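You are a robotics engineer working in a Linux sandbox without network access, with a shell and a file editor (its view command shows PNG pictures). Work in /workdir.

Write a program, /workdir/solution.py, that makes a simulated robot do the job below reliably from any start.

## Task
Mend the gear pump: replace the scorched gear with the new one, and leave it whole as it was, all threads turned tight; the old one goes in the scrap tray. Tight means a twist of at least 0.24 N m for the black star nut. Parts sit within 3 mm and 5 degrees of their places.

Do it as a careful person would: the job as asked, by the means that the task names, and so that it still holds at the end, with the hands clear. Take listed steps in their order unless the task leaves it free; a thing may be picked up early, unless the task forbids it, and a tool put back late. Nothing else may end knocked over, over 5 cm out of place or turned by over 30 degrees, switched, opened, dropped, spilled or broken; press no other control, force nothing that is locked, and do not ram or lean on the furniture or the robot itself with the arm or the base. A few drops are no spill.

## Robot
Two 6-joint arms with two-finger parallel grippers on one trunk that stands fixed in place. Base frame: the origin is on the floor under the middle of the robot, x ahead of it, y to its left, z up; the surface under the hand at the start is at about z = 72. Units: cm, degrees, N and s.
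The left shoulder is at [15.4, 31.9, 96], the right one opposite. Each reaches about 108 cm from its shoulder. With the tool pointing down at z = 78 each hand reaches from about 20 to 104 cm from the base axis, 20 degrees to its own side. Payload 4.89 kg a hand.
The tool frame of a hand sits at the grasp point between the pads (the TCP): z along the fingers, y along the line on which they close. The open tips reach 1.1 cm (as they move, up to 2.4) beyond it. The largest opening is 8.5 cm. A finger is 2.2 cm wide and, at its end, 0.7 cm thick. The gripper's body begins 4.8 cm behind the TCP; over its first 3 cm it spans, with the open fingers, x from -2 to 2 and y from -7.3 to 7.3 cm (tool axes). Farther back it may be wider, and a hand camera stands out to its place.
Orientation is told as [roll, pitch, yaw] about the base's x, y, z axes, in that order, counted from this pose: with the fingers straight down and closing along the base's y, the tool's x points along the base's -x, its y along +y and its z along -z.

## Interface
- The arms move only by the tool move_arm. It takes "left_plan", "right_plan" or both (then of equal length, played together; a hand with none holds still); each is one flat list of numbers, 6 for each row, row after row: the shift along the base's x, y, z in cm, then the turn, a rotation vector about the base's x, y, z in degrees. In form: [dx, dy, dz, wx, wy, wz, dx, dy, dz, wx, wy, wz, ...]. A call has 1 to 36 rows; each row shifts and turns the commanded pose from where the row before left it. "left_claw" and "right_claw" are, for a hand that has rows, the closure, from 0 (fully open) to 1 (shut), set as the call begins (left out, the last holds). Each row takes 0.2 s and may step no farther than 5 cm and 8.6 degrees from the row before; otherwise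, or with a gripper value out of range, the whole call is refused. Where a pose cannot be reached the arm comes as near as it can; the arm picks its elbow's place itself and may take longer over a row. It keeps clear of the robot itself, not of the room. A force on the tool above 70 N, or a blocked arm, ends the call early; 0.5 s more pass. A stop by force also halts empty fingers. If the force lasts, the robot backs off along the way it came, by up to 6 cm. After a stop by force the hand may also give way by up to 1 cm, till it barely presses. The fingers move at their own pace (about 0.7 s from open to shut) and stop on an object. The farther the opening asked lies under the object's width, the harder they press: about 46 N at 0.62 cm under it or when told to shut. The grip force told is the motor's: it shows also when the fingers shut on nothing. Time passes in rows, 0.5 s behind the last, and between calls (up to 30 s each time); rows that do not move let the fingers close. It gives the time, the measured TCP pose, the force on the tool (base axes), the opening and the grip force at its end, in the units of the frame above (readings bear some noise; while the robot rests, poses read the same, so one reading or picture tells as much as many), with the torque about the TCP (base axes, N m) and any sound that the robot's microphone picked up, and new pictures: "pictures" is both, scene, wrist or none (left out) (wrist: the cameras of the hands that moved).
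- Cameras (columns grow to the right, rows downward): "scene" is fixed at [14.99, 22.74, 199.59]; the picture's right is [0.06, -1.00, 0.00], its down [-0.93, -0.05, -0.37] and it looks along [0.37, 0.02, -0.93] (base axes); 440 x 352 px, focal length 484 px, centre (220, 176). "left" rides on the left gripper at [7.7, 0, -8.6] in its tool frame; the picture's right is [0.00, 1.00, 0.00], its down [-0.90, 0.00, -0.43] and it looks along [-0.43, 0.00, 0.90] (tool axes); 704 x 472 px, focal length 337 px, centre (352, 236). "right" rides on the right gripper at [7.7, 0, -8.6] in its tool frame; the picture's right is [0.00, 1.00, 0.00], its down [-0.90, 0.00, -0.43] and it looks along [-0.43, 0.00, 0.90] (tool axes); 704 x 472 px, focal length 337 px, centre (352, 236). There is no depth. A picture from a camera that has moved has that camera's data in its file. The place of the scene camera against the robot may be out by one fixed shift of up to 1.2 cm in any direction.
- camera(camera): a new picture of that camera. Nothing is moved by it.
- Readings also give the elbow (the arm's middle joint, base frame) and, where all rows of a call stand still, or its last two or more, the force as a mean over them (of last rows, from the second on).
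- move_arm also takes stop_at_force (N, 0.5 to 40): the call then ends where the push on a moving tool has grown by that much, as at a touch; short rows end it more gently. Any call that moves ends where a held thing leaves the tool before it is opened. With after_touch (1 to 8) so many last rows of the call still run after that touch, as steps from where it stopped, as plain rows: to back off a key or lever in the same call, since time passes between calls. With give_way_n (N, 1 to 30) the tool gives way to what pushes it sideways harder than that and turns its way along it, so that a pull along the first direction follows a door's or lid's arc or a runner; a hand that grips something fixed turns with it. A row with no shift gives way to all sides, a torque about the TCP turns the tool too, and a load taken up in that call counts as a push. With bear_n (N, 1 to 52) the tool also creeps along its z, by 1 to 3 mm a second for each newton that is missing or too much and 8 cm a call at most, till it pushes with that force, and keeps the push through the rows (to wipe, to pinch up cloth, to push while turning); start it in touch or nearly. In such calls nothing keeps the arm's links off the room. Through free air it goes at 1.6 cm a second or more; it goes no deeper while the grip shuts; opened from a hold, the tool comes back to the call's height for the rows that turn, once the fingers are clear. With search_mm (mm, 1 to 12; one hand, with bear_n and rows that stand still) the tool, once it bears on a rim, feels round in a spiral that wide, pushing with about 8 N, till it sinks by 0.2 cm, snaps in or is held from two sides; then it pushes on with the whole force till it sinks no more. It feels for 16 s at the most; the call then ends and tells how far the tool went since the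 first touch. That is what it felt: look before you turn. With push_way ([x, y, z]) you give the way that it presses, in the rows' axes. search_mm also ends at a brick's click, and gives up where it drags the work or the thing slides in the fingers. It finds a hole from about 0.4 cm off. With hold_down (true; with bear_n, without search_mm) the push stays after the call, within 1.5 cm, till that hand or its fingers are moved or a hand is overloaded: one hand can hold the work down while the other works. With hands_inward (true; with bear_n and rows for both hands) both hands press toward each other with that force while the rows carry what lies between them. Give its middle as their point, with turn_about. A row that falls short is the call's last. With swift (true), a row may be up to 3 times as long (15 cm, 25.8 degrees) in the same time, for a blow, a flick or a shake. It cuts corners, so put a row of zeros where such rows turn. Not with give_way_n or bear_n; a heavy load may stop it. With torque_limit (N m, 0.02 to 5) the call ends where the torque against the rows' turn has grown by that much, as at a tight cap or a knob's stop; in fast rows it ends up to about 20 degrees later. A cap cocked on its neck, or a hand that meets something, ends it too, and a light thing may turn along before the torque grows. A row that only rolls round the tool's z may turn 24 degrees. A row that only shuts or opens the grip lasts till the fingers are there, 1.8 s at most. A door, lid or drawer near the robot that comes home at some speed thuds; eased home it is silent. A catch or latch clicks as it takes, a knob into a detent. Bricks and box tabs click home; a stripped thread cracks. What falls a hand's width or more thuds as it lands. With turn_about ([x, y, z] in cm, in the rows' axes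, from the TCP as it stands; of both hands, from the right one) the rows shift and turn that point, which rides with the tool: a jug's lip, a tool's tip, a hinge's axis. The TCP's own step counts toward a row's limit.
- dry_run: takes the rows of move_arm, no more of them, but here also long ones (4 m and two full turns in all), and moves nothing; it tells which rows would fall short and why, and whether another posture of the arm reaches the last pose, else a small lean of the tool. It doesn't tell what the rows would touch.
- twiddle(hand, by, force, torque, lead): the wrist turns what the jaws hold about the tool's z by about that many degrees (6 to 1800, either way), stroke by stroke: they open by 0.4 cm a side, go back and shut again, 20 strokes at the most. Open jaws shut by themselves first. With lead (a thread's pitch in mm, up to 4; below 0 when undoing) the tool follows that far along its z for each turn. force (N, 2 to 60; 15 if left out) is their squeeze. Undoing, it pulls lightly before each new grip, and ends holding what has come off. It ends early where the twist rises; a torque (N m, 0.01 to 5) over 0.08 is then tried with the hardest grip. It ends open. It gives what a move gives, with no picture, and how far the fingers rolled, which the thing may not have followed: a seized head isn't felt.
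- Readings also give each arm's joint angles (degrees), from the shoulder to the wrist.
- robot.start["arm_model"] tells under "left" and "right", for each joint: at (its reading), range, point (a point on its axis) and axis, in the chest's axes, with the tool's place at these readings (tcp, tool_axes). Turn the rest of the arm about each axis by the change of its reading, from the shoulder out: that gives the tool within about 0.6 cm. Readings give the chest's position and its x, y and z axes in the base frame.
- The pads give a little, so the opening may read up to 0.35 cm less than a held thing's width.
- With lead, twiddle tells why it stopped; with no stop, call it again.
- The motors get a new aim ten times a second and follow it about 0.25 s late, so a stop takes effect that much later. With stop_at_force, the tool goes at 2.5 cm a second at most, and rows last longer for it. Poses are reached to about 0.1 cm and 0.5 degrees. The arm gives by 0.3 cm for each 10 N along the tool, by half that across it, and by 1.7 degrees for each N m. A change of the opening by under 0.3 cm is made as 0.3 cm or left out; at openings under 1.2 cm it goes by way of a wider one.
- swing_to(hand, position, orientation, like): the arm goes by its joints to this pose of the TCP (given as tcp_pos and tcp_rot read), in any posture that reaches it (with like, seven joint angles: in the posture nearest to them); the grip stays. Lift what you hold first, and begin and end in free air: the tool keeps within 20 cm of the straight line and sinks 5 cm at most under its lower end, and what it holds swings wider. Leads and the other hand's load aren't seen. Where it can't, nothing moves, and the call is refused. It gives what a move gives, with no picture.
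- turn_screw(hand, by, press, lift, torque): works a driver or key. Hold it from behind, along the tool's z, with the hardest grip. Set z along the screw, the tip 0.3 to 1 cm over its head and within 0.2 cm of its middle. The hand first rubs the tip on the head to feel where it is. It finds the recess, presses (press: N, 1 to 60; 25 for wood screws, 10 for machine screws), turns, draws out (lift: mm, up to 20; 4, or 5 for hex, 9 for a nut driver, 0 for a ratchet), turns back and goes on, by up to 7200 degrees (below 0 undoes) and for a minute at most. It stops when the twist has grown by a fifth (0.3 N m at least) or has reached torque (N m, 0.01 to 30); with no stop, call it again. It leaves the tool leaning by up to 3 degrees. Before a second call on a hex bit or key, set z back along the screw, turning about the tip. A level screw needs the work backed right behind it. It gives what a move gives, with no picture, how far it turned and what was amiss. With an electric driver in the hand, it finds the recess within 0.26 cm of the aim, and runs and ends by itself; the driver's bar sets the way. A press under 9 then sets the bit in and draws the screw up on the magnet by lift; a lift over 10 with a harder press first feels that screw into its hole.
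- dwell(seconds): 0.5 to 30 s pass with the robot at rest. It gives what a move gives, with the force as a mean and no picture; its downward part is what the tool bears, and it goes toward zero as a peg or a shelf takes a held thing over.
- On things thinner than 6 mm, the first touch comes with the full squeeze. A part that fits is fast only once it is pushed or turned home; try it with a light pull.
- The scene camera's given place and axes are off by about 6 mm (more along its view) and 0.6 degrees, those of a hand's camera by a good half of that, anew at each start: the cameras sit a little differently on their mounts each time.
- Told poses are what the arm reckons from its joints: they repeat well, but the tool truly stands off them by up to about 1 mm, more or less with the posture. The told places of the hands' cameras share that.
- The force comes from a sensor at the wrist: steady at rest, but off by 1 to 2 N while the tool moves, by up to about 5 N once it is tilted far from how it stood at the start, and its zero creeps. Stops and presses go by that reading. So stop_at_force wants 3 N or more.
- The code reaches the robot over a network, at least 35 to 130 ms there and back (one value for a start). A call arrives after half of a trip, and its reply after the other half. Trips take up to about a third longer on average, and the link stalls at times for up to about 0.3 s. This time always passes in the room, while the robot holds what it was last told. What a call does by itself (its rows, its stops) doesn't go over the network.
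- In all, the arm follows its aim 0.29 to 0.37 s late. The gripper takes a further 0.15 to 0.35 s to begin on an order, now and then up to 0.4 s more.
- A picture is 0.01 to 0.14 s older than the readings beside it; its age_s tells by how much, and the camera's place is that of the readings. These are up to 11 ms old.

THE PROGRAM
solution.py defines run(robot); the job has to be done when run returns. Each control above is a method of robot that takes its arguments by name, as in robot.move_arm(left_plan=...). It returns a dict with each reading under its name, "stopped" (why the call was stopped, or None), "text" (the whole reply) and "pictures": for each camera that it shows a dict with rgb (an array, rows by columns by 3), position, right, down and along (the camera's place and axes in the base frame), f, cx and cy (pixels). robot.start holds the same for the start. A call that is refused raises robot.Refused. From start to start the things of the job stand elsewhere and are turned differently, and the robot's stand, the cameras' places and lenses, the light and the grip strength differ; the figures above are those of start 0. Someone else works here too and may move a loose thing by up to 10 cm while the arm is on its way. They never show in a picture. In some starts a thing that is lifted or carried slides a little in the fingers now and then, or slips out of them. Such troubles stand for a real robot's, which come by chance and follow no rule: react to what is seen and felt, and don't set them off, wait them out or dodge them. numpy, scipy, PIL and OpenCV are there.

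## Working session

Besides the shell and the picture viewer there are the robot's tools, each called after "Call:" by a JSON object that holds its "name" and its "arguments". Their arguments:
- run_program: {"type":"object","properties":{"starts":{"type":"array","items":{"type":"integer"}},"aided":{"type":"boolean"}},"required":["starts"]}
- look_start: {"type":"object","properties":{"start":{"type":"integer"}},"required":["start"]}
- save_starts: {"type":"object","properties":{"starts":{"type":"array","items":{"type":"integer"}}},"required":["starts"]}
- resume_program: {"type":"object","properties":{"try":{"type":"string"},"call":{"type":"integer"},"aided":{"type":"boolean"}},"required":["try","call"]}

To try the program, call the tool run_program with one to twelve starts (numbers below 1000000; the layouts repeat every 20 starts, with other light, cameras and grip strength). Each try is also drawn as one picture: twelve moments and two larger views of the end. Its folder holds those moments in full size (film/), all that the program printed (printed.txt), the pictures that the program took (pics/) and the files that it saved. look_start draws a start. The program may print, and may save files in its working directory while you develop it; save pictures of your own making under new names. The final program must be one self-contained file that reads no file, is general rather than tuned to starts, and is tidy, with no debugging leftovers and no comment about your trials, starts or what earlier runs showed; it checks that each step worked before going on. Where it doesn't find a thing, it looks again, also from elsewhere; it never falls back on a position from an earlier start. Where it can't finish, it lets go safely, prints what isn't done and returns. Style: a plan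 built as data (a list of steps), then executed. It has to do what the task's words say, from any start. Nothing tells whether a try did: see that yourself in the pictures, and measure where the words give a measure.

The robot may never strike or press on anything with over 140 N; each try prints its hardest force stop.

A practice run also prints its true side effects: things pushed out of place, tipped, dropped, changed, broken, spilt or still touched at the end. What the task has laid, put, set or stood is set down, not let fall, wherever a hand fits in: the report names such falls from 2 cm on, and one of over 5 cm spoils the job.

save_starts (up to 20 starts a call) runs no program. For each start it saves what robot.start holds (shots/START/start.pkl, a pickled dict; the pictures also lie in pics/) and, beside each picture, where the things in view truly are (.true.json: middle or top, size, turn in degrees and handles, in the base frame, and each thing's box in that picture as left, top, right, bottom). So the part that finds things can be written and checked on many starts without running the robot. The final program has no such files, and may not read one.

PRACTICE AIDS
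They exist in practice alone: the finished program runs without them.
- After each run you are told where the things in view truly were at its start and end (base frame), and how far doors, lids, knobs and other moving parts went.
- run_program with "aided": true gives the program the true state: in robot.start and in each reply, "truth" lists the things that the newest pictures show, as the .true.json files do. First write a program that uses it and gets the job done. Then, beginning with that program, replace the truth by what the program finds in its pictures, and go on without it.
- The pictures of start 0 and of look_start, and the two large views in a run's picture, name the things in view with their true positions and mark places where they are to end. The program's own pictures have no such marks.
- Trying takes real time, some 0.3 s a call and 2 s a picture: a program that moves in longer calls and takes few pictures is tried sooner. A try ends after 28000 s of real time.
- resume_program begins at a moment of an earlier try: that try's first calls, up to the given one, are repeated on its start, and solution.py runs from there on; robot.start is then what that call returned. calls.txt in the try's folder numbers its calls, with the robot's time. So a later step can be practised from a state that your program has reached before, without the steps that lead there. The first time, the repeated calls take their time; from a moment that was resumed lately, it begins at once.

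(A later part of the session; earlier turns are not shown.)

```bash
cd /workdir && cat src/p0_head.py src/p1_shapes.py src/p1b_parts.py
```

```text
"""Mend the gear pump: open it, swap the scorched gear for the new one, and close it tight again.

The left arm does the work, guided by its hand camera. Every thing is found by fitting its edges to the
pictures. Units are cm, degrees, N and N m. PLAN, at the end of the file, lists the steps.
"""
from contextlib import suppress
from dataclasses import dataclass
from functools import cached_property, lru_cache, partial
from itertools import islice, product

import cv2
import numpy as np
from scipy.spatial.transform import Rotation

# ---------------------------------------------------------------- poses


def pose(place, turn=(0, 0, 0)):
    """The 4 x 4 matrix of a place (cm) and a turn (roll, pitch, yaw in degrees)."""
    matrix = np.eye(4)
    matrix[:3, :3] = Rotation.from_euler("xyz", turn, degrees=True).as_matrix()
    matrix[:3, 3] = place
    return matrix


def upright(x, y, z, yaw=0.0):
    return pose((x, y, z), (0, 0, yaw))


def moved(matrix, points):
    return np.asarray(points, float) @ matrix[:3, :3].T + matrix[:3, 3]


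def turn_of(matrix):
    return np.degrees(np.arctan2((matrix[2, 1], -matrix[2, 0], matrix[1, 0]),
                                 (matrix[2, 2], np.hypot(*matrix[:2, 0]), matrix[0, 0])))


def tilt_of(matrix):
    return np.degrees(np.arccos(np.clip(matrix[2, 2], -1, 1)))


def wrap(angle, period=360.0):
    return (angle + period / 2) % period - period / 2


# ---------------------------------------------------------------- what the parts look like


def box(half_x, half_y, radius, x=0.0, y=0.0):
    """The outline of a rectangle with round corners."""
    arcs = []
    for quarter, (sx, sy) in enumerate([(1, 1), (-1, 1), (-1, -1), (1, -1)]):
        a = (quarter + np.linspace(0, 1, 13)) * np.pi / 2
        arcs.append(np.c_[x + sx * (half_x - radius) + radius * np.cos(a),
                          y + sy * (half_y - radius) + radius * np.sin(a)])
    return np.vstack(arcs)


def ring(radius, x=0.0, y=0.0):
    return box(radius, radius, radius, x, y)


def toothed(count, profile):
    """The outline of a wheel from half a tooth, given as (degrees from its tip, radius)."""
    tooth = [(-a, r) for a, r in profile[:0:-1]] + list(profile)
    a, r = np.array([(a + 360 * k / count, r) for k in range(count) for a, r in tooth]).T
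    return np.c_[r * np.cos(np.radians(a)), r * np.sin(np.radians(a))]


class Shape:
    """The edges of a thing, as points with directions, and the solids that may hide them.

    An outline is (closed line, height); a hem is the outline at the lower end of a wall, which shows from
    outside only; a solid is (x, y, half x, half y, corner radius, bottom, top).
    The origin lies in the middle of the foot. The thing looks the same after a turn by its period.
    """

    def __init__(self, outlines, solids, period, step=0.15, hems=()):
        points, along, hem = [], [], []
        for k, (line, z) in enumerate([*outlines, *hems]):
            line = np.vstack([line, line[:1]])
            run = np.r_[0, np.cumsum(np.linalg.norm(np.diff(line, axis=0), axis=1))]
            s = np.linspace(0, run[-1], max(16, int(run[-1] / step)), endpoint=False)
            here, ahead, behind = (np.c_[np.interp(u % run[-1], run, line[:, 0]),
                                         np.interp(u % run[-1], run, line[:, 1]), np.full(len(s), z)]
                                   for u in (s, s + 0.04, s - 0.04))
            points.append(here)
            along.append((ahead - behind) / np.linalg.norm(ahead - behind, axis=1)[:, None])
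            hem.append(np.full(len(s), k >= len(outlines)))
        self.points, self.along, self.hem = np.vstack(points), np.vstack(along), np.concatenate(hem)
        self.solids, self.period = solids, period

    def shown(self, where, eye):
        """Which points the thing itself leaves in sight, when it stands at a pose."""
        eye = moved(np.linalg.inv(where), eye)
        ray = eye - self.points
        facing = np.cross(ray, self.along)[:, 2] > 0.1 * np.linalg.norm(ray, axis=1)
        return (facing | ~self.hem) & ~hidden(self.points, eye, self.solids)


class Wireframe(Shape):
    """A part as it is seen from any side: its outlines, and the profile of its layers (outline, bottom, top)."""

    def __init__(self, outlines, layers, period):
        super().__init__(outlines, [], period)
        self.flip = pose((0, 0, sum(layers[0][1:])), (180, 0, 0))  # turns it over and leaves the first layer in place
        self.hull, self.middle = self.points[::10], self.points.mean(axis=0)
        self.body, creases = np.zeros((110, 320, 320), np.uint8), []
        for line, bottom, top in layers:
            section = cv2.fillPoly(np.zeros_like(self.body[0]), [np.int32(np.rint(line / 0.04) + 160)], 1)
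            self.body[round(bottom / 0.05) + 2:round(top / 0.05) + 1] |= cv2.erode(section, np.ones((3, 3)))
            line = line[np.linalg.norm(line - np.roll(line, 1, axis=0), axis=1) > 0.01]
            before = (line - np.roll(line, 1, axis=0)) @ (1, 1j)
            bends = np.angle(np.roll(before, -1) / before)
            creases += [(*line[k], z, np.angle(before[k]), bends[k])
                        for k in np.flatnonzero(bends > 0.01) for z in np.arange(bottom + 0.1, top - 0.05, 0.15)]
        self.heading, self.bend = np.vstack([np.tile((0, np.pi), (len(self.points), 1)), np.array(creases)[:, 3:]]).T
        self.points = np.vstack([self.points, np.array(creases)[:, :3]])
        self.along = np.vstack([self.along, np.tile((0, 0, 1), (len(creases), 1))])
        self.hem = self.bend < np.pi

    def shown(self, where, eye):
        ray = moved(np.linalg.inv(where), eye) - self.points
        ray /= np.linalg.norm(ray, axis=1)[:, None]
        profile = (np.arctan2(ray[:, 1], ray[:, 0]) - self.heading) % np.pi < self.bend
        shown = (profile | (self.bend > 0.6)) & (np.linalg.norm(np.cross(ray, self.along), axis=1) > 0.25)
        way = self.points[shown, None] + ray[shown, None] * np.geomspace(0.12, 4, 20)[:, None]
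        x, y, z = np.clip(np.rint(way / (0.04, 0.04, 0.05)) + (160, 160, 1), 0, (319, 319, 109)).astype(int).T
        shown[shown] = ~self.body[z, y, x].any(axis=0)
        return shown

    @cached_property
    def samples(self):
        """For each of 18 x 36 directions, the two ends of 64 short pieces of edge that show from there."""
        eyes = [moved(pose(self.middle, (0, polar, azimuth)), (0, 0, 28))
                for polar in range(5, 180, 10) for azimuth in range(-175, 180, 10)]
        index = [np.flatnonzero(self.shown(np.eye(4), eye)) for eye in eyes]
        index = np.array([shown[np.arange(64) * len(shown) // 64] for shown in index])
        return np.float32(np.hstack([self.points[index], self.points[index] + 0.05 * self.along[index]])).swapaxes(1, 2)

    def pieces(self, eyes):
        """The samples for each of many eyes, given in the part's frame."""
        x, y, z = (eyes - self.middle).T
        polar, azimuth = np.degrees([np.arctan2(np.hypot(x, y), z), np.arctan2(y, x) + np.pi]) // 10
        return self.samples[(36 * np.minimum(polar, 17) + azimuth % 36).astype(int)]


def distance_to(solid, points):
    """How far points lie outside a solid; below 0 inside."""
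    x, y, half_x, half_y, radius, bottom, top = solid
    q = np.abs(points[:, :2] - (x, y)) - (half_x - radius, half_y - radius)
    aside = np.linalg.norm(np.maximum(q, 0), axis=1) + np.minimum(q.max(axis=1), 0) - radius
    return np.maximum(aside, np.maximum(bottom - points[:, 2], points[:, 2] - top))


def cloud(solid, step):
    """Points that fill a solid."""
    x, y, half_x, half_y, _, bottom, top = solid
    spans = [(x - half_x, x + half_x), (y - half_y, y + half_y), (bottom, top)]
    grid = np.meshgrid(*[np.linspace(low, high, 2 + int((high - low) / step)) for low, high in spans])
    return np.stack(grid, axis=-1).reshape(-1, 3)


def hidden(points, eye, solids):
    """Which points a solid hides from the eye, all in the solids' frame."""
    covered = np.zeros(len(points), bool)
    ray = eye - points
    rise = np.where(np.abs(ray[:, 2]) < 1e-6, 1e-6, ray[:, 2])
    for x, y, half_x, half_y, radius, bottom, top in solids:
        for z in np.linspace(bottom, top, 2 + int((top - bottom) / 0.3)):
            t = (z - points[:, 2]) / rise
            q = np.abs(points[:, :2] + t[:, None] * ray[:, :2] - (x, y)) - (half_x - radius, half_y - radius)
            depth = radius - np.linalg.norm(np.maximum(q, 0), axis=1) - np.minimum(q.max(axis=1), 0)
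            covered |= (depth > 0.02) & (t * np.abs(rise) > 0.08) & (t < 1)
    return covered


def post(x, radius, bottom, top):
    return (x, 0, radius, radius, radius, bottom, top)

STUD_X, SHAFT_X = 4.7, 1.625
GEAR_Z, PLATE_Z, COVER_Z, NUT_Z, STUD_Z = 3.8, 6.2, 7.0, 9.2, 10.4  # heights on the pump
SIDES = (-1, 1)

STAR = toothed(7, [(a, 1.535 + 0.133 * np.cos(np.radians(7 * a))) for a in np.linspace(0, 180 / 7, 7)])
COG = toothed(10, [(0, 1.865), (2.2, 1.865), (7.05, 1.65), (9.7, 1.43), (11.4, 1.205), (18, 1.205)])
POCKET = np.array([(SHAFT_X + 2.0 * np.cos(a), 2.0 * np.sin(a)) for a in np.radians(np.linspace(-144, 144, 60))])
BASE_LINES = [(box(7.7, 4.75, 0.15), 0.8), (box(4.81, 0.61, 0.02, 0, -3.8), 0.8),
              *[(ring(0.635, a * 6.6, b * 3.7), 0.85) for a in SIDES for b in SIDES]]
BODY = [(0, 0, 4.3, 2.2, 0.1, 0.8, 2.4), (0, 0, 5.8, 2.6, 0.6, 2.4, PLATE_Z), (0, 0, 1.3, 4.2, 0.2, 3.4, 5.8)]
BASE = (0, 0, 7.7, 4.75, 0.1, 0, 0.8)
STUDS = [post(side * STUD_X, 0.5, PLATE_Z, STUD_Z) for side in SIDES]
SHAFTS = [post(side * SHAFT_X, 0.65, PLATE_Z, 8.8) for side in SIDES]
LIDS = [(0, 0, 6.0, 2.9, 0.6, PLATE_Z, COVER_Z), (0, 0, 5.8, 2.6, 0.6, COVER_Z, NUT_Z)]

WHOLE_PUMP = Shape(
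    [*BASE_LINES, (box(5.79, 2.585, 0.6), NUT_Z), *[(ring(0.95, side * SHAFT_X), 9.6) for side in SIDES],
     *[(ring(0.44, side * STUD_X), 11.3) for side in SIDES]],
    [*BODY, *LIDS, *[post(side * STUD_X, 1.7, 10.0, 11.25) for side in SIDES]], 360)
OPEN_PUMP = Shape([*BASE_LINES, (box(5.8, 2.6, 0.6), PLATE_Z), (np.vstack([POCKET, -POCKET]), PLATE_Z)],
                  [*BODY, *STUDS, *SHAFTS], 360)
NUT = Shape([(STAR, 2.1), (ring(0.43), 2.1)], [post(0, 1.35, 0.9, 2.05)], 360 / 7, 0.08, hems=[(STAR, 0.88)])
COVER = Shape([(box(5.79, 2.585, 0.6), 2.2), *[(ring(0.95, side * SHAFT_X), 2.6) for side in SIDES],
               *[(ring(0.51, side * STUD_X), 2.2) for side in SIDES]],
              [(0, 0, 5.8, 2.6, 0.6, 0, 2.2), *[post(side * SHAFT_X, 1.0, 2.2, 2.5) for side in SIDES]], 180)
PLATE = Shape([(box(5.99, 2.875, 0.6), 0.8), *[(ring(0.7, side * SHAFT_X), 0.8) for side in SIDES],
               *[(ring(0.51, side * STUD_X), 0.8) for side in SIDES]], [(0, 0, 6.0, 2.9, 0.6, 0, 0.8)], 180)
GEAR = Shape([(COG, 2.4), (ring(0.52), 5.0), (ring(0.52), 5.0)],
             [post(0, 1.18, 0.8, 2.35), post(0, 0.62, 2.4, 4.9)], 36, 0.08, hems=[(COG, 0.8)])
HOLDER = Shape([(box(3.5, 3.5, 0.5), 1.8)], [(0, 0, 3.5, 3.5, 0.5, 0, 1.8), post(0, 1.9, 1.8, 3.4), post(0, 0.6, 3.4, 6)], 90)
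TRAY = Shape([(box(6.44, 4.94, 0.8), 3.0), (box(6.15, 4.65, 0.55), 3.0)], [], 180, 0.25)
GEAR_SOLIDS = [post(0, 1.9, 0.8, 2.4), post(0, 0.62, 0, 5.0)]
SOCKET = post(0, 2.2, -0.2, 2.5)  # the room that a gear leaves empty where it has stood
TRAY_WALLS = [(0, 0, 6.5, 5.0, 0.8, 0, 0.4), *[(side * 6.3, 0, 0.2, 5.0, 0.1, 0, 3.0) for side in SIDES],
              *[(0, side * 4.8, 6.5, 0.2, 0.1, 0, 3.0) for side in SIDES]]

SHAFT_HOLES = [ring(0.7, side * SHAFT_X) for side in SIDES]
STUD_HOLES = [ring(0.51, side * STUD_X) for side in SIDES]
COVER_EDGE, PLATE_EDGE = box(5.79, 2.585, 0.6), box(5.99, 2.875, 0.6)
BOSSES = [ring(0.95, side * SHAFT_X) for side in SIDES]
LOOSE_COVER = Wireframe([*product([COVER_EDGE, *STUD_HOLES], (0, 2.2)), *product(SHAFT_HOLES, [0]), *product(BOSSES, [2.6])],
                        [(COVER_EDGE, 0, 2.2), *[(boss, 2.1, 2.6) for boss in BOSSES]], 180)
LOOSE_PLATE = Wireframe(list(product([PLATE_EDGE, *STUD_HOLES, *SHAFT_HOLES], (0, 0.8))), [(PLATE_EDGE, 0, 0.8)], 180)
LOOSE_NUT = Wireframe([(STAR, 0.88), (STAR, 2.1), (ring(0.43), 2.1), (ring(0.43), 0), (ring(0.88), 0)],
                      [(STAR, 0.88, 2.1), (ring(0.88), 0, 1.0)], 360 / 7)
LOOSE_GEAR = Wireframe([(COG, 0.8), (COG, 2.4), (ring(0.55), 5.0), (ring(0.55), 0)],
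                       [(COG, 0.8, 2.4), (ring(0.6), 0, 5.0)], 36)

WRIST_Z = 24.2  # from the TCP to the middle of the wrist
WRIST = [(0, 0, 2.0, 4.0, 0.1, 2.6, 8.0), (-7.7, 0, 2.5, 3.0, 0.1, 5.5, 11.0), (0, 0, 4.5, 4.5, 0.1, 8.0, WRIST_Z + 6)]


def finger_solids(gap):
    """The fingers and their links, in the hand's frame and with a margin."""
    tip = -finger_reach(gap)
    return [solid for side in SIDES for solid in (
        (0, side * (gap / 2 + 0.42), 1.2, 0.45, 0.05, tip - 0.1, tip + 4.0),
        (0, side * (gap / 2 + 0.8), 0.85, 0.75, 0.05, tip + 0.6, tip + 4.0),
        (0, side * (gap / 4 + 4.0), 2.1, 3.7 - gap / 4, 0.05, tip + 4.0, 8.0))]


def finger_reach(gap):
    """How far the finger tips stand beyond the TCP."""
    return float(np.interp(gap, [2.0, 3.3, 4.5, 5.8, 7.1, 8.5], [2.43, 2.33, 2.19, 1.94, 1.61, 1.1]))


@lru_cache(maxsize=None)
def hand_points(gap):
    """Points all over the fingers, the gripper's body, the camera and the wrist, in the hand's frame."""
    return np.vstack([cloud(solid, 0.6 if solid[5] < 1 else 2.0) for solid in finger_solids(gap) + WRIST])
```

```bash
cd /workdir && cat src/p2_vision.py src/p3_arm.py
```

```text
# ---------------------------------------------------------------- seeing


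class View:
    """A picture of the hand camera. The mount is that camera's error of place (cm) and turn (degrees)."""

    def __init__(self, picture, mount, hand, gap):
        self.rgb = np.asarray(picture["rgb"], np.float32)
        self.smooth = cv2.GaussianBlur(self.rgb, (0, 0), 0.7)
        self.focal = picture["f"]
        self.centre = np.array([picture["cx"], picture["cy"]]) - 0.5
        self.told = np.eye(4)
        self.told[:3] = np.column_stack([picture[key] for key in ("right", "down", "along", "position")])
        self.hand = hand
        self.screens = [(finger_solids(gap), hand)]  # solids that hide things, with their pose
        self.fresh = np.ones(self.rgb.shape[:2], bool)  # where a lost thing may have turned up
        self.set_mount(mount)

    def set_mount(self, mount):
        self.camera = self.told @ pose(mount[:3], mount[3:])
        self.inverse = np.linalg.inv(self.camera)

    def project(self, points):
        q = moved(self.inverse, points)
        return self.centre + self.focal * q[..., :2] / np.maximum(q[..., 2:], 0.1)

    def on_plane(self, pixels, z):
        """Where the rays of these pixels meet the height z."""
        pixels = np.atleast_2d(pixels)
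        rays = np.c_[(pixels - self.centre) / self.focal, np.ones(len(pixels))] @ self.camera[:3, :3].T
        eye = self.camera[:3, 3]
        return eye + rays * ((z - eye[2]) / np.minimum(rays[:, 2], -1e-3))[:, None]

    def sees(self, points):
        """Which points lie in the picture and behind none of the screens."""
        pixels = self.project(points)
        seen = (pixels > 4).all(axis=1) & (pixels < np.array(self.rgb.shape[1::-1]) - 5).all(axis=1)
        for solids, frame in self.screens:
            back = np.linalg.inv(frame)
            seen &= ~hidden(moved(back, points), moved(back, self.camera[:3, 3]), solids)
        return seen

    def colours(self, pixels):
        pixels = np.asarray(pixels, np.float32)
        flat = pixels.reshape(len(pixels), -1, 2)
        picked = cv2.remap(self.smooth, flat[..., 0], flat[..., 1], cv2.INTER_LINEAR, borderMode=cv2.BORDER_REPLICATE)
        return picked.reshape(*pixels.shape[:-1], 3)

    def compare(self, earlier, z):
        """Note what has changed since a picture from about the same place; the two are lined up at a height."""
        grid = np.indices(self.rgb.shape[1::-1]).T
        then = earlier.colours(earlier.project(self.on_plane(grid.reshape(-1, 2), z)).reshape(grid.shape)) + 40
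        ratio = (self.smooth + 40) / then
        differs = np.uint8(np.linalg.norm(ratio / np.median(ratio, axis=(0, 1)) - 1, axis=2) > 0.12)
        self.fresh = cv2.dilate(cv2.erode(differs, np.ones((3, 3))), np.ones((11, 11))) > 0

    def fingers(self):
        """Which pixels the fingers cover."""
        mask = np.zeros(self.rgb.shape[:2], np.uint8)
        for solid in self.screens[0][0]:
            cv2.fillConvexPoly(mask, cv2.convexHull(np.int32(self.project(moved(self.hand, cloud(solid, 99))))), 1)
        return mask > 0

    def is_stale(self, points):
        """Which points lie in sight where nothing has changed."""
        stale = np.pad(~(self.fresh | self.fingers())[1:-1, 1:-1], 1)
        columns, rows = np.clip(self.project(points), 0, np.array(stale.shape[::-1]) - 1).astype(int).T
        return stale[rows, columns]

    def edges(self, shape, where, reach):
        """For the visible points of a shape: index, normal, nearest edge within reach (px) and its weight."""
        points = moved(where, shape.points)
        index = np.flatnonzero(self.sees(points) & shape.shown(where, self.camera[:3, 3]))
        if len(index) == 0:
            return index, np.zeros((0, 2)), np.zeros((0, 2)), np.zeros(0)
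        pixels = self.project(points[index])
        along = self.project(points[index] + 0.02 * shape.along[index] @ where[:3, :3].T) - pixels
        along /= np.linalg.norm(along, axis=1)[:, None] + 1e-9
        normal = np.c_[along[:, 1], -along[:, 0]]
        steps = np.arange(-reach - 1.5, reach + 1.51, 0.5)
        patch = self.colours(pixels[:, None, None] + steps[None, :, None, None] * normal[:, None, None]
                             + np.array([-1.5, 0, 1.5])[None, None, :, None] * along[:, None, None])
        profile = patch.mean(axis=2)
        slope = np.linalg.norm(profile[:, 2:] - profile[:, :-2], axis=2)
        before, at, after = slope[:, :-2], slope[:, 1:-1], slope[:, 2:]
        contrast = at / (profile[:, 2:-2].mean(axis=2) + 40)
        across = np.linalg.norm(np.diff(patch[:, 2:-2], axis=2), axis=3).mean(axis=2) / 1.5
        strength = np.where((at >= before) & (at > after), contrast ** 2 / (contrast ** 2 + 0.06 ** 2), 0)
        strength /= 1 + (across / (0.5 * at + 1e-6)) ** 4
        offsets = steps[2:-2]
        best = (np.arange(len(index)), np.argmax(strength * np.exp(-0.5 * (offsets / reach) ** 2), axis=1))
        bend = np.minimum(before[best] - 2 * at[best] + after[best], -1e-6)
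        shift = offsets[best[1]] + np.clip(0.25 * (before[best] - after[best]) / bend, -0.25, 0.25)
        return index, normal, pixels + shift[:, None] * normal, strength[best]

    def matches(self, shape, where):
        """For the visible points of a shape: the normal, and how well an edge falls on the point, from 0 to 1."""
        index, normal, found, weight = self.edges(shape, where, 2.0)
        miss = ((self.project(moved(where, shape.points[index])) - found) * normal).sum(axis=1)
        return normal, weight * np.exp(-0.5 * (miss / 0.9) ** 2)

    def agreement(self, shape, where):
        """How well the picture bears out a shape at a pose: 0 to 1, and the share of it that is in sight."""
        _, match = self.matches(shape, where)
        return (float(match.mean()), len(match) / np.count_nonzero(~shape.hem)) if len(match) > 11 else (0.0, 0.0)


def refine(layout, guess, spread, reaches=(5, 3, 2, 1.5)):
    """Fit parameters to edges. layout(parameters) lists (view, shape, pose)."""
    guess, spread = np.array(guess, float), np.array(spread, float)
    x = guess.copy()
    for reach in reaches:
        matches = [view.edges(shape, where, reach) for view, shape, where in layout(x)]
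        weight = np.concatenate([match[3] for match in matches])

        def misses(parameters):
            return np.concatenate([
                ((view.project(moved(where, shape.points[index])) - found) * normal).sum(axis=1)
                for (view, shape, where), (index, normal, found, _) in zip(layout(parameters), matches)])

        miss = misses(x)
        slopes = np.column_stack([(misses(x + nudge) - miss) / 1e-3 for nudge in np.eye(len(x)) * 1e-3])
        change = np.zeros(len(x))
        for _ in range(6):
            trust = weight / (1 + ((miss + slopes @ change) / (0.35 * reach)) ** 2) ** 2
            change = -np.linalg.solve((slopes.T * trust) @ slopes + np.diag(spread ** -2),
                                      (slopes.T * trust) @ miss + (x - guess) / spread ** 2)
        x += change
    return x


def search(view, shape, near, radius, yaws, cell=0.1, keep=3):
    """The best few poses of an upright shape within a radius of the pose near, turned by the yaws from it."""
    shown = shape.shown(near, view.camera[:3, 3])
    size = int(np.linalg.norm(shape.points[:, :2], axis=1).max() / cell) + 2
    half = size + int(radius / cell)
    gx, gy = np.meshgrid(*[np.arange(-half, half + 1) * cell] * 2)
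    distance = np.linalg.norm(view.camera[:3, 3] - near[:3, 3])
    blurred = cv2.GaussianBlur(view.rgb, (0, 0), max(0.6, 0.5 * cell * view.focal / distance))
    scores = 0
    for z in np.unique(shape.points[shown, 2]):
        plane = moved(near, np.dstack([gx, gy, np.full_like(gx, z)]))
        pixels = view.project(plane).astype(np.float32)
        flat = cv2.remap(blurred, pixels[..., 0], pixels[..., 1], cv2.INTER_LINEAR, borderMode=cv2.BORDER_REPLICATE)
        slope = (cv2.Sobel(flat, -1, 1, 0) + 1j * cv2.Sobel(flat, -1, 0, 1)) / (flat.mean(axis=2, keepdims=True) + 40)
        field = (slope ** 2).sum(axis=2)
        field /= np.abs(field) + 0.5
        coarse = plane[::4, ::4]
        free = view.sees(coarse.reshape(-1, 3)).reshape(coarse.shape[:2]).astype(np.float32)
        field *= cv2.resize(free, field.shape)
        field = cv2.GaussianBlur(np.dstack([field.real, field.imag]).astype(np.float32), (0, 0), 0.7)
        level = shown & (shape.points[:, 2] == z)
        maps = []
        for yaw in yaws:
            turn = np.exp(1j * np.radians(yaw))
            spots = (shape.points[level, 0] + 1j * shape.points[level, 1]) * turn / cell
            normals = -((shape.along[level, 0] + 1j * shape.along[level, 1]) * turn) ** 2
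            stamp = np.zeros((2 * size + 1, 2 * size + 1, 2), np.float32)
            np.add.at(stamp, (np.rint(spots.imag).astype(int) + size, np.rint(spots.real).astype(int) + size),
                      np.c_[normals.real, normals.imag])
            maps.append(cv2.matchTemplate(field, stamp, cv2.TM_CCORR))
        scores = scores + np.array(maps)
    best, poses = scores.max(axis=0), []
    for _ in range(keep):
        row, column = np.unravel_index(np.argmax(best), best.shape)
        yaw = yaws[np.argmax(scores[:, row, column])]
        poses.append(near @ upright((column - half + size) * cell, (row - half + size) * cell, 0, yaw))
        cv2.circle(best, (int(column), int(row)), 4, -1e9, -1)
    return poses


def locate(view, shape, near, radius, turn=180.0, cell=0.1):
    """Find an upright shape within a radius (cm) and a turn (degrees) of a pose: its pose and the agreement."""
    turn = min(turn, shape.period / 2)
    size = np.linalg.norm(shape.points[:, :2], axis=1).max()
    yaws = np.linspace(-turn, turn, 2 * int(np.ceil(np.radians(turn) * size / (2 * cell))) + 1)
    best = (near, 0.0)
    for start in search(view, shape, near, radius, yaws, cell):
        x = refine(lambda x: [(view, shape, start @ upright(x[0], x[1], 0, x[2]))],
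                   (0, 0, 0), (cell, cell, 3), (3, 2, 1.5))
        found = start @ upright(x[0], x[1], 0, x[2])
        score, share = view.agreement(shape, found)
        score *= min(1.0, share / 0.4)
        if score > best[1]:
            best = (found, score)
    return best


def locate_in_hand(view, shape, expected):
    """The pose of the held thing in the hand's frame, and the agreement. It may have slid or tipped between the pads."""
    pads, flat = upright(0, 0, -1.7), shape.period == 180
    spins, sure = (0.3, 0.72) if flat else (5.0, 0.55)

    def shifted(start, x):
        return pads @ pose(x[:3], (x[3], x[4], 0)) @ np.linalg.inv(pads) @ start @ upright(0, 0, 0, x[5])

    def settle(start, *spreads):
        for spread in spreads:
            start = shifted(start, refine(lambda x, start=start: [(view, shape, view.hand @ shifted(start, x))],
                                          np.zeros(6), spread, (4, 3, 2, 1.5)))
        return start, view.agreement(shape, view.hand @ start)[0]

    if shape is NUT:
        expected = np.linalg.inv(view.hand) @ locate(view, shape, view.hand @ expected, 0.15, cell=0.06)[0]
    best = still = settle(expected, (0.1, 0.05, 0.1, 0.2, 2, spins) if flat else (0.1, 0.05, 0.005, 0.03, 0.1, spins))
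    starts = [(slide, tip) for slide in (0.4, 0, -0.4, -0.8, -1.2, -1.6) for tip in (0, 6, -6, 14, -14, 24, -24)]
    for slide, tip in sorted(starts, key=lambda start: abs(start[0] + 0.2) + abs(start[1]) / 8)[:24]:
        if best[1] > sure:
            break
        near = view.hand @ shifted(expected, (0, 0, slide, 0, tip, 0))
        found, _ = locate(view, shape, near, 1.2, 1 if flat else 180, cell=0.06)
        fit = settle(np.linalg.inv(view.hand) @ found, (0.2, 0.05, 0.2, 0.3, 3, spins), (0.1, 0.03, 0.1, 0.2, 2, spins))
        if fit[1] > max(best[1], still[1] + 0.07) and (flat or np.linalg.norm((fit[0] - still[0])[:3, 3]) > 0.3):
            best = fit
    return best


def edge_maps(view, width):
    """For eight directions, how close each pixel lies to a clear edge that runs that way."""
    rows, columns = np.gradient(view.smooth, axis=(0, 1))
    field = ((columns + 1j * rows) ** 2).sum(axis=2) / (view.smooth.mean(axis=2) + 40) ** 2
    strength = view.fresh * np.abs(field) / (np.abs(field) + 0.05 ** 2)
    disc = cv2.getStructuringElement(cv2.MORPH_ELLIPSE, (width, width))
    maps = np.array([cv2.GaussianBlur(cv2.dilate(np.float32(
        strength * np.exp(-5 - 5 * np.cos(np.angle(field) - k * np.pi / 4))), disc), (0, 0), width / 3) for k in range(8)])
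    unseen = np.pad(view.fingers()[1:-1, 1:-1], 1, constant_values=True)
    return np.where(unseen, np.float32(0.15), maps - 0.6 * maps.mean(axis=0))


def rate_poses(views, maps, frame, poses):
    """How well the edge maps bear out a wireframe, at each of many poses."""
    scores = np.zeros(len(poses))
    for first, (view, layers) in product(range(0, len(poses), 2000), zip(views, maps)):
        seen = np.float32(view.inverse @ poses[first:first + 2000])
        ends = frame.pieces(-np.einsum("nji,nj->ni", seen[:, :3, :3], seen[:, :3, 3]))
        q = (seen[:, :3, :3] @ ends + seen[:, :3, 3:]).reshape(len(seen), 3, 2, -1)
        pixels = q[:, :2] * (view.focal / np.maximum(q[:, 2:], 1))
        step = pixels[:, :, 1] - pixels[:, :, 0]
        way = np.rint(np.arctan2(step[:, 1], step[:, 0]) * (8 / np.pi)).astype(int) % 8
        column, row = (np.clip(pixels[:, k, 0] + (view.centre[k] + 0.5), 0, layers.shape[2 - k] - 1).astype(int)
                       for k in (0, 1))
        scores[first:first + 2000] += layers[way, row, column].mean(axis=1)
    return scores / len(views)


def fit_freely(views, frame, start):
    """Fit all six freedoms of a pose: the pose and its support, which takes edges in every view and direction."""
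    x = refine(lambda x: [(view, frame, start @ pose(x[:3], x[3:])) for view in views], np.zeros(6), [0.5] * 3 + [6] * 3)
    found, groups = start @ pose(x[:3], x[3:]), []
    for view in views:
        normal, match = view.matches(frame, found)
        ways = np.arctan2(*normal.T) % np.pi // (np.pi / 4)
        groups += [(match[ways == k].mean(), min((ways == k).sum(), 20)) for k in range(4) if (ways == k).sum() > 5]
    means, weights = np.transpose([*groups, (0.1, max(0, 100 - sum(weight for _, weight in groups)))])
    return found, float(np.exp(np.average(np.log(means + 0.02), weights=weights)))


def locate_loose(views, frame, places, hints, possible, rng):
    """The likeliest poses of a part, hinted or in any attitude near one of many places: random poses climb the edge maps."""
    poses = np.tile(np.eye(4), (len(places), 1, 1))
    leans = rng.normal(size=(len(places), 3)) * (1, 1, 0) * rng.choice([0, 0.15, 0.5, 1.5], (len(places), 1))
    turns = np.c_[rng.uniform(0, 360, len(places)), rng.choice([0, 0, 0, 90, 180, 180], len(places))]
    poses[:, :3, :3] = (Rotation.from_rotvec(leans) * Rotation.from_euler("ZX", turns, degrees=True)).as_matrix()
    poses[:, :3, 3] = places
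    poses[:, 2, 3] -= (poses[:, 2, :3] @ frame.hull.T).min(axis=1)
    for width, keep, shake in [(13, 1500, 0.6), (9, 400, 0.4), (5, 120, 0.25), (3, 40, 0.12)]:
        maps = [edge_maps(view, width) for view in views]
        scores = rate_poses(views, maps, frame, poses)
        order = np.argsort(-scores)[:20 * keep]
        cells = np.rint(np.c_[poses[order, :3, 3] / (2 * shake), poses[order, 2, :3] * 2])
        order = order[np.sort(np.unique(cells, axis=0, return_index=True)[1])]
        order = order[possible(poses[order], 1.5 * shake + 0.2)][:keep]
        poses, scores = poses[order], scores[order]
        for _ in range(40 if len(poses) else 0):
            steps = rng.normal(size=(len(poses), 6)) * shake * (rng.random((len(poses), 6)) < 0.5)
            trial = poses.copy()
            trial[:, :3, :3] = poses[:, :3, :3] @ Rotation.from_rotvec(steps[:, 3:] * (0.4, 0.25, 0.2)).as_matrix()
            trial[:, :3, 3] += steps[:, :3]
            rated = rate_poses(views, maps, frame, trial)
            poses[rated > scores], scores = trial[rated > scores], np.maximum(rated, scores)
    fits = [fit_freely(views, frame, hint) for hint in hints]
    fits = [fit for fit, hint in zip(fits, hints) if np.linalg.norm((fit[0] - hint)[:3, 3]) < 0.6]
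    poses = poses[np.argsort(-scores)]
    for count in (10, 4, 4):
        middles = poses[:, :3] @ (*frame.middle, 1)
        near = np.linalg.norm(middles - middles[:1], axis=1) < 4
        tried = [fit_freely(views, frame, start) for start in poses[near][:count]]
        fits += sorted((fit for fit in tried if possible(fit[0][None], 0.4)[0]), key=lambda fit: -fit[1])[:1]
        poses = poses[~near]
    return sorted(fits, key=lambda fit: -fit[1])


def balanced(view):
    """The picture without its colour cast; most of it shows grey things."""
    pixels = view.smooth[::4, ::4].reshape(-1, 3) + 1
    return view.smooth / np.median(pixels / pixels.mean(axis=1, keepdims=True), axis=0)


def patches(view, colour, z):
    """The middles of the largest patches of a colour (hue, its leeway, least saturation), at the height z."""
    hue, saturation, value = cv2.split(cv2.cvtColor(balanced(view).astype(np.float32) / 255, cv2.COLOR_RGB2HSV))
    mask = (np.abs(wrap(hue - colour[0])) < colour[1]) & (saturation > colour[2]) & (value > 0.1)
    mask = cv2.morphologyEx(mask.astype(np.uint8), cv2.MORPH_OPEN, np.ones((4, 4), np.uint8))
    _, _, stats, middles = cv2.connectedComponentsWithStats(mask)
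    largest = 1 + np.argsort(-stats[1:, cv2.CC_STAT_AREA])[:8]
    return view.on_plane(middles[largest[stats[largest, cv2.CC_STAT_AREA] > 120]], z)


def redness(view, gear):
    """How brown the face of an upright gear is, from about 0 for bare steel."""
    around, back = np.radians(np.arange(0, 360, 36)), np.linalg.inv(gear)
    points = moved(gear, [(r * np.cos(a), r * np.sin(a), 2.4) for a in around for r in (1.0, 1.25, 1.5)])
    points = points[view.sees(points) & ~hidden(moved(back, points), moved(back, view.camera[:3, 3]), GEAR.solids)]
    if len(points) == 0:
        return 0.0
    columns, rows = np.rint(view.project(points)).astype(int).T
    red, _, blue = balanced(view)[rows, columns].T
    return float(np.median((red - blue) / (red + blue + 10)))


class Bench:
    """A map of where the bench top is bare round the pump, and of where there is open air above and before it."""

    CELL, HALF = 0.25, 200

    def __init__(self, middle, views):
        self.corner = middle[:2] - self.CELL * self.HALF
        gx, gy = np.meshgrid(*[np.arange(2 * self.HALF + 1) * self.CELL] * 2, indexing="ij")
        plane = np.dstack([gx + self.corner[0], gy + self.corner[1], np.full_like(gx, middle[2])])
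        close = np.linalg.norm(plane - middle, axis=2) < 22
        bare, wide = np.zeros((2, *gx.shape), bool)
        for view in views:
            seen = view.sees(plane.reshape(-1, 3)).reshape(gx.shape)
            if (seen & close).sum() < 1000:
                continue
            flat = cv2.GaussianBlur(view.colours(view.project(plane)), (0, 0), 1.0) + 15
            bright = flat.mean(axis=2)
            tint = flat / bright[..., None]
            steep = np.hypot(*np.gradient(bright)) / bright
            level = bright / np.median(bright[seen & close])
            odd = np.linalg.norm(tint - np.median(tint[seen & close], axis=0), axis=2)
            plain = (seen & (steep < 0.035) & (odd < 0.08) & (level > 0.5) & (level < 1.7)).astype(np.uint8)
            count, labels = cv2.connectedComponents(cv2.morphologyEx(plain, cv2.MORPH_OPEN, np.ones((9, 9), np.uint8)))
            if count > 1:
                bare |= labels == 1 + np.argmax(np.bincount(labels[close], minlength=count)[1:])
                wide |= (labels > 0) & (np.bincount(labels.ravel())[labels] * self.CELL ** 2 > 60)
        self.bare = cv2.morphologyEx(bare.astype(np.uint8), cv2.MORPH_CLOSE, np.ones((4, 4), np.uint8)) > 0
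        self.front = self.corner[0] + self.CELL * np.argmax(self.bare.sum(axis=1) * self.CELL > 20)
        air = plane[..., 0] < self.front + 1
        self.depth = self.CELL * cv2.distanceTransform(np.uint8(~(self.bare | wide | air)), cv2.DIST_L2, 3)

    def cells(self, points):
        return tuple(np.clip(np.rint((points[:, :2] - self.corner) / self.CELL).astype(int), 0, 2 * self.HALF).T)

    def is_bare(self, points):
        return self.bare[self.cells(points)]

    def strike_off(self, points):
        self.bare[self.cells(points)] = False

    def beyond(self, points):
        """How far points lie beyond the ground that is known to be open."""
        return self.depth[self.cells(points)]


# ---------------------------------------------------------------- moving


class Trouble(Exception):
    """A step did not work out; it may be tried again."""


class Blocked(Trouble):
    """The arm itself has met something; that way is not tried again."""


class OutOfReach(Trouble):
    """The arm has come only as near to a pose as it can."""


def rows_between(origin, goal, step, angle):
    """Straight rows from one place and turn to another. The last row is short, which makes the arm land exactly."""
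    shift, swing = np.subtract(goal, origin)
    count = int(max(1, np.ceil(np.linalg.norm(shift) / step), np.ceil(np.linalg.norm(swing) / angle)))
    shares = list(np.linspace(0, 1, count + 1))
    long = max(np.linalg.norm(shift) / 0.3, np.linalg.norm(swing) / 1.5) / count
    if long > 1.6:
        shares.insert(-1, 1 - 1 / (count * long))
    turns = Rotation.from_euler("xyz", [origin[1] + share * swing for share in shares], degrees=True)
    return np.c_[np.outer(np.diff(shares), shift), (turns[1:] * turns[:-1].inv()).as_rotvec(degrees=True)]


class Arm:
    """One arm. It keeps track of the commanded pose, from which the robot counts its rows."""

    WIDEST = 8.5
    ROLL_RANGE = 160.0
    SHOULDER = (15.4, 31.9)  # of the left arm; close under it, the hand would meet the trunk

    def __init__(self, robot, side):
        self.robot, self.side, self.reply = robot, side, robot.start
        self.place = self.turn = None
        self.reach = {}  # what the dry runs have told since the last move
        self.adopt()

    def read(self, key):
        return np.array(self.reply[f"{self.side}_{key}"], float)

    @property
    def hand(self):
        """The measured pose of the TCP, with z pointing up while the fingers point down."""
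        return pose(self.read("tcp_pos"), self.read("tcp_rot"))

    @property
    def gap(self):
        return float(self.read("finger_gap"))

    @property
    def yaw_range(self):
        """The yaws between which the wrist can roll while the fingers point down."""
        shoulder = self.read("joint angles")[0]
        return -self.ROLL_RANGE - shoulder, self.ROLL_RANGE - shoulder

    def adopt(self):
        """Count from the measured pose from now on."""
        self.place, self.turn = self.read("tcp_pos"), self.read("tcp_rot")
        joints = self.read("joint angles")
        wound = joints[6] - joints[0]
        self.turn[2] = wound + wrap(self.turn[2] - wound)

    def play(self, rows, gap=None, **options):
        """Play rows; returns why they were stopped, or None."""
        self.reach = {}
        rows = np.diff(np.round(np.cumsum(rows, axis=0), 2), axis=0, prepend=0)  # the robot counts in hundredths
        if gap is not None:
            options[f"{self.side}_claw"] = float(1 - gap / self.WIDEST)
        for first in range(0, len(rows), 36):
            options[f"{self.side}_plan"] = np.ravel(rows[first:first + 36]).astype(float).tolist()
            try:
                self.reply = self.robot.move_arm(**options)
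            except self.robot.Refused as refusal:
                self.adopt()
                raise Trouble(f"a move was refused ({refusal})") from refusal
            if self.reply["stopped"]:
                self.adopt()
                break
        return self.reply["stopped"]

    def move(self, place=None, turn=None, step=4.0, angle=7.5, **options):
        """Move to a pose; returns why the move was stopped, or None."""
        origin = self.place, self.turn
        self.place = self.place if place is None else np.array(place, float)
        self.turn = self.turn if turn is None else np.array(turn, float)
        stopped = self.play(rows_between(origin, (self.place, self.turn), step, angle), **options)
        if "blocked" in str(stopped):
            self.play(rows_between((self.place, self.turn), origin, 2.0, 4.0))
            self.adopt()
            raise Blocked(stopped)
        return stopped

    def go(self, place=None, turn=None, **options):
        """Move through free air, and check the arrival."""
        stopped = self.move(place, turn, **options)
        if stopped:
            raise Trouble(f"a move was stopped ({stopped})")
        off, skew = self.read("tcp_pos") - self.place, wrap(self.read("tcp_rot") - self.turn)
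        if np.linalg.norm(off) > 1.5 or np.abs(skew).max() > 15:
            self.adopt()
            raise OutOfReach("a pose is out of reach")
        if np.abs(skew).max() > 2:  # the arm has fallen short, and the robot counts on from where it is
            self.turn = self.turn + skew
        if np.linalg.norm(off * (1, 1, 0.7)) > 0.3:
            goal, self.place = self.place, self.place + off
            self.move(goal, stop_at_force=12)

    def land(self, place, turn):
        """Come to a pose by a short slanting step, which the arm follows best, and correct what is left."""
        for _ in range(3):
            self.go(np.add(place, (0.22, 0.22, 0.1)), turn, step=2.0)
            self.go(place, turn)
            off, skew = self.read("tcp_pos") - place, wrap(self.read("tcp_rot") - turn)
            if np.abs(off[:2]).max() < 0.045 and np.abs(skew).max() < 0.45:
                break
            self.place = self.place + off * (0.7, 0.7, 0)
            self.turn = self.turn + np.where(np.abs(skew) < 0.45, 0, 0.7 * skew)

    def feel(self, place, force, step=0.3):
        """Go gently to a place; returns whether something was touched on the way."""
        turn = self.turn
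        touched = bool(self.move(place, step=step, stop_at_force=force))
        self.turn = turn
        return touched

    def lower(self, z, force, step=0.2):
        """Go straight down to a height; returns whether something was touched on the way."""
        x, y, _ = self.place
        touched = self.feel((x, y, z), force, step)
        self.place[:2] = x, y
        return touched

    def roll(self, yaw, lead=0.0, angle=20.0, **options):
        """Roll the upright hand to a yaw while following a thread; returns why it was stopped, or None."""
        by = yaw - self.turn[2]
        count = int(max(1, np.ceil(abs(by) / angle)))
        self.place, self.turn = self.place + (0, 0, lead * by / 360), self.turn + (0, 0, by)
        return self.play([(0, 0, lead * by / 360 / count, 0, 0, by / count)] * count, **options)

    def set_gap(self, gap):
        self.play([np.zeros(6)], gap)

    def reaches(self, hand):
        """Whether the arm can come down to a pose of the hand, and a little beyond."""
        place, turn = hand[:3, 3], turn_of(hand)
        key = tuple(np.rint([*place / 2, *turn / 10]))
        if key not in self.reach and np.linalg.norm(place[:2] - self.SHOULDER) > 19:
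            above = moved(hand, (0, 0, 5)) + (0, 0, 9)
            way = [(self.place, self.turn), (above, (0, 0, turn[2])), (above, turn), (place + (0, 0, 14), turn),
                   (place - (0, 0, 1), turn), (place - (2, 0, 1), turn)]
            rows = np.vstack([rows_between(*leg, 99, 90) for leg in zip(way, way[1:])])
            self.reach[key] = "short" not in self.robot.dry_run(**{f"{self.side}_plan": rows.ravel().tolist()})["text"]
        return self.reach.get(key, False)
```

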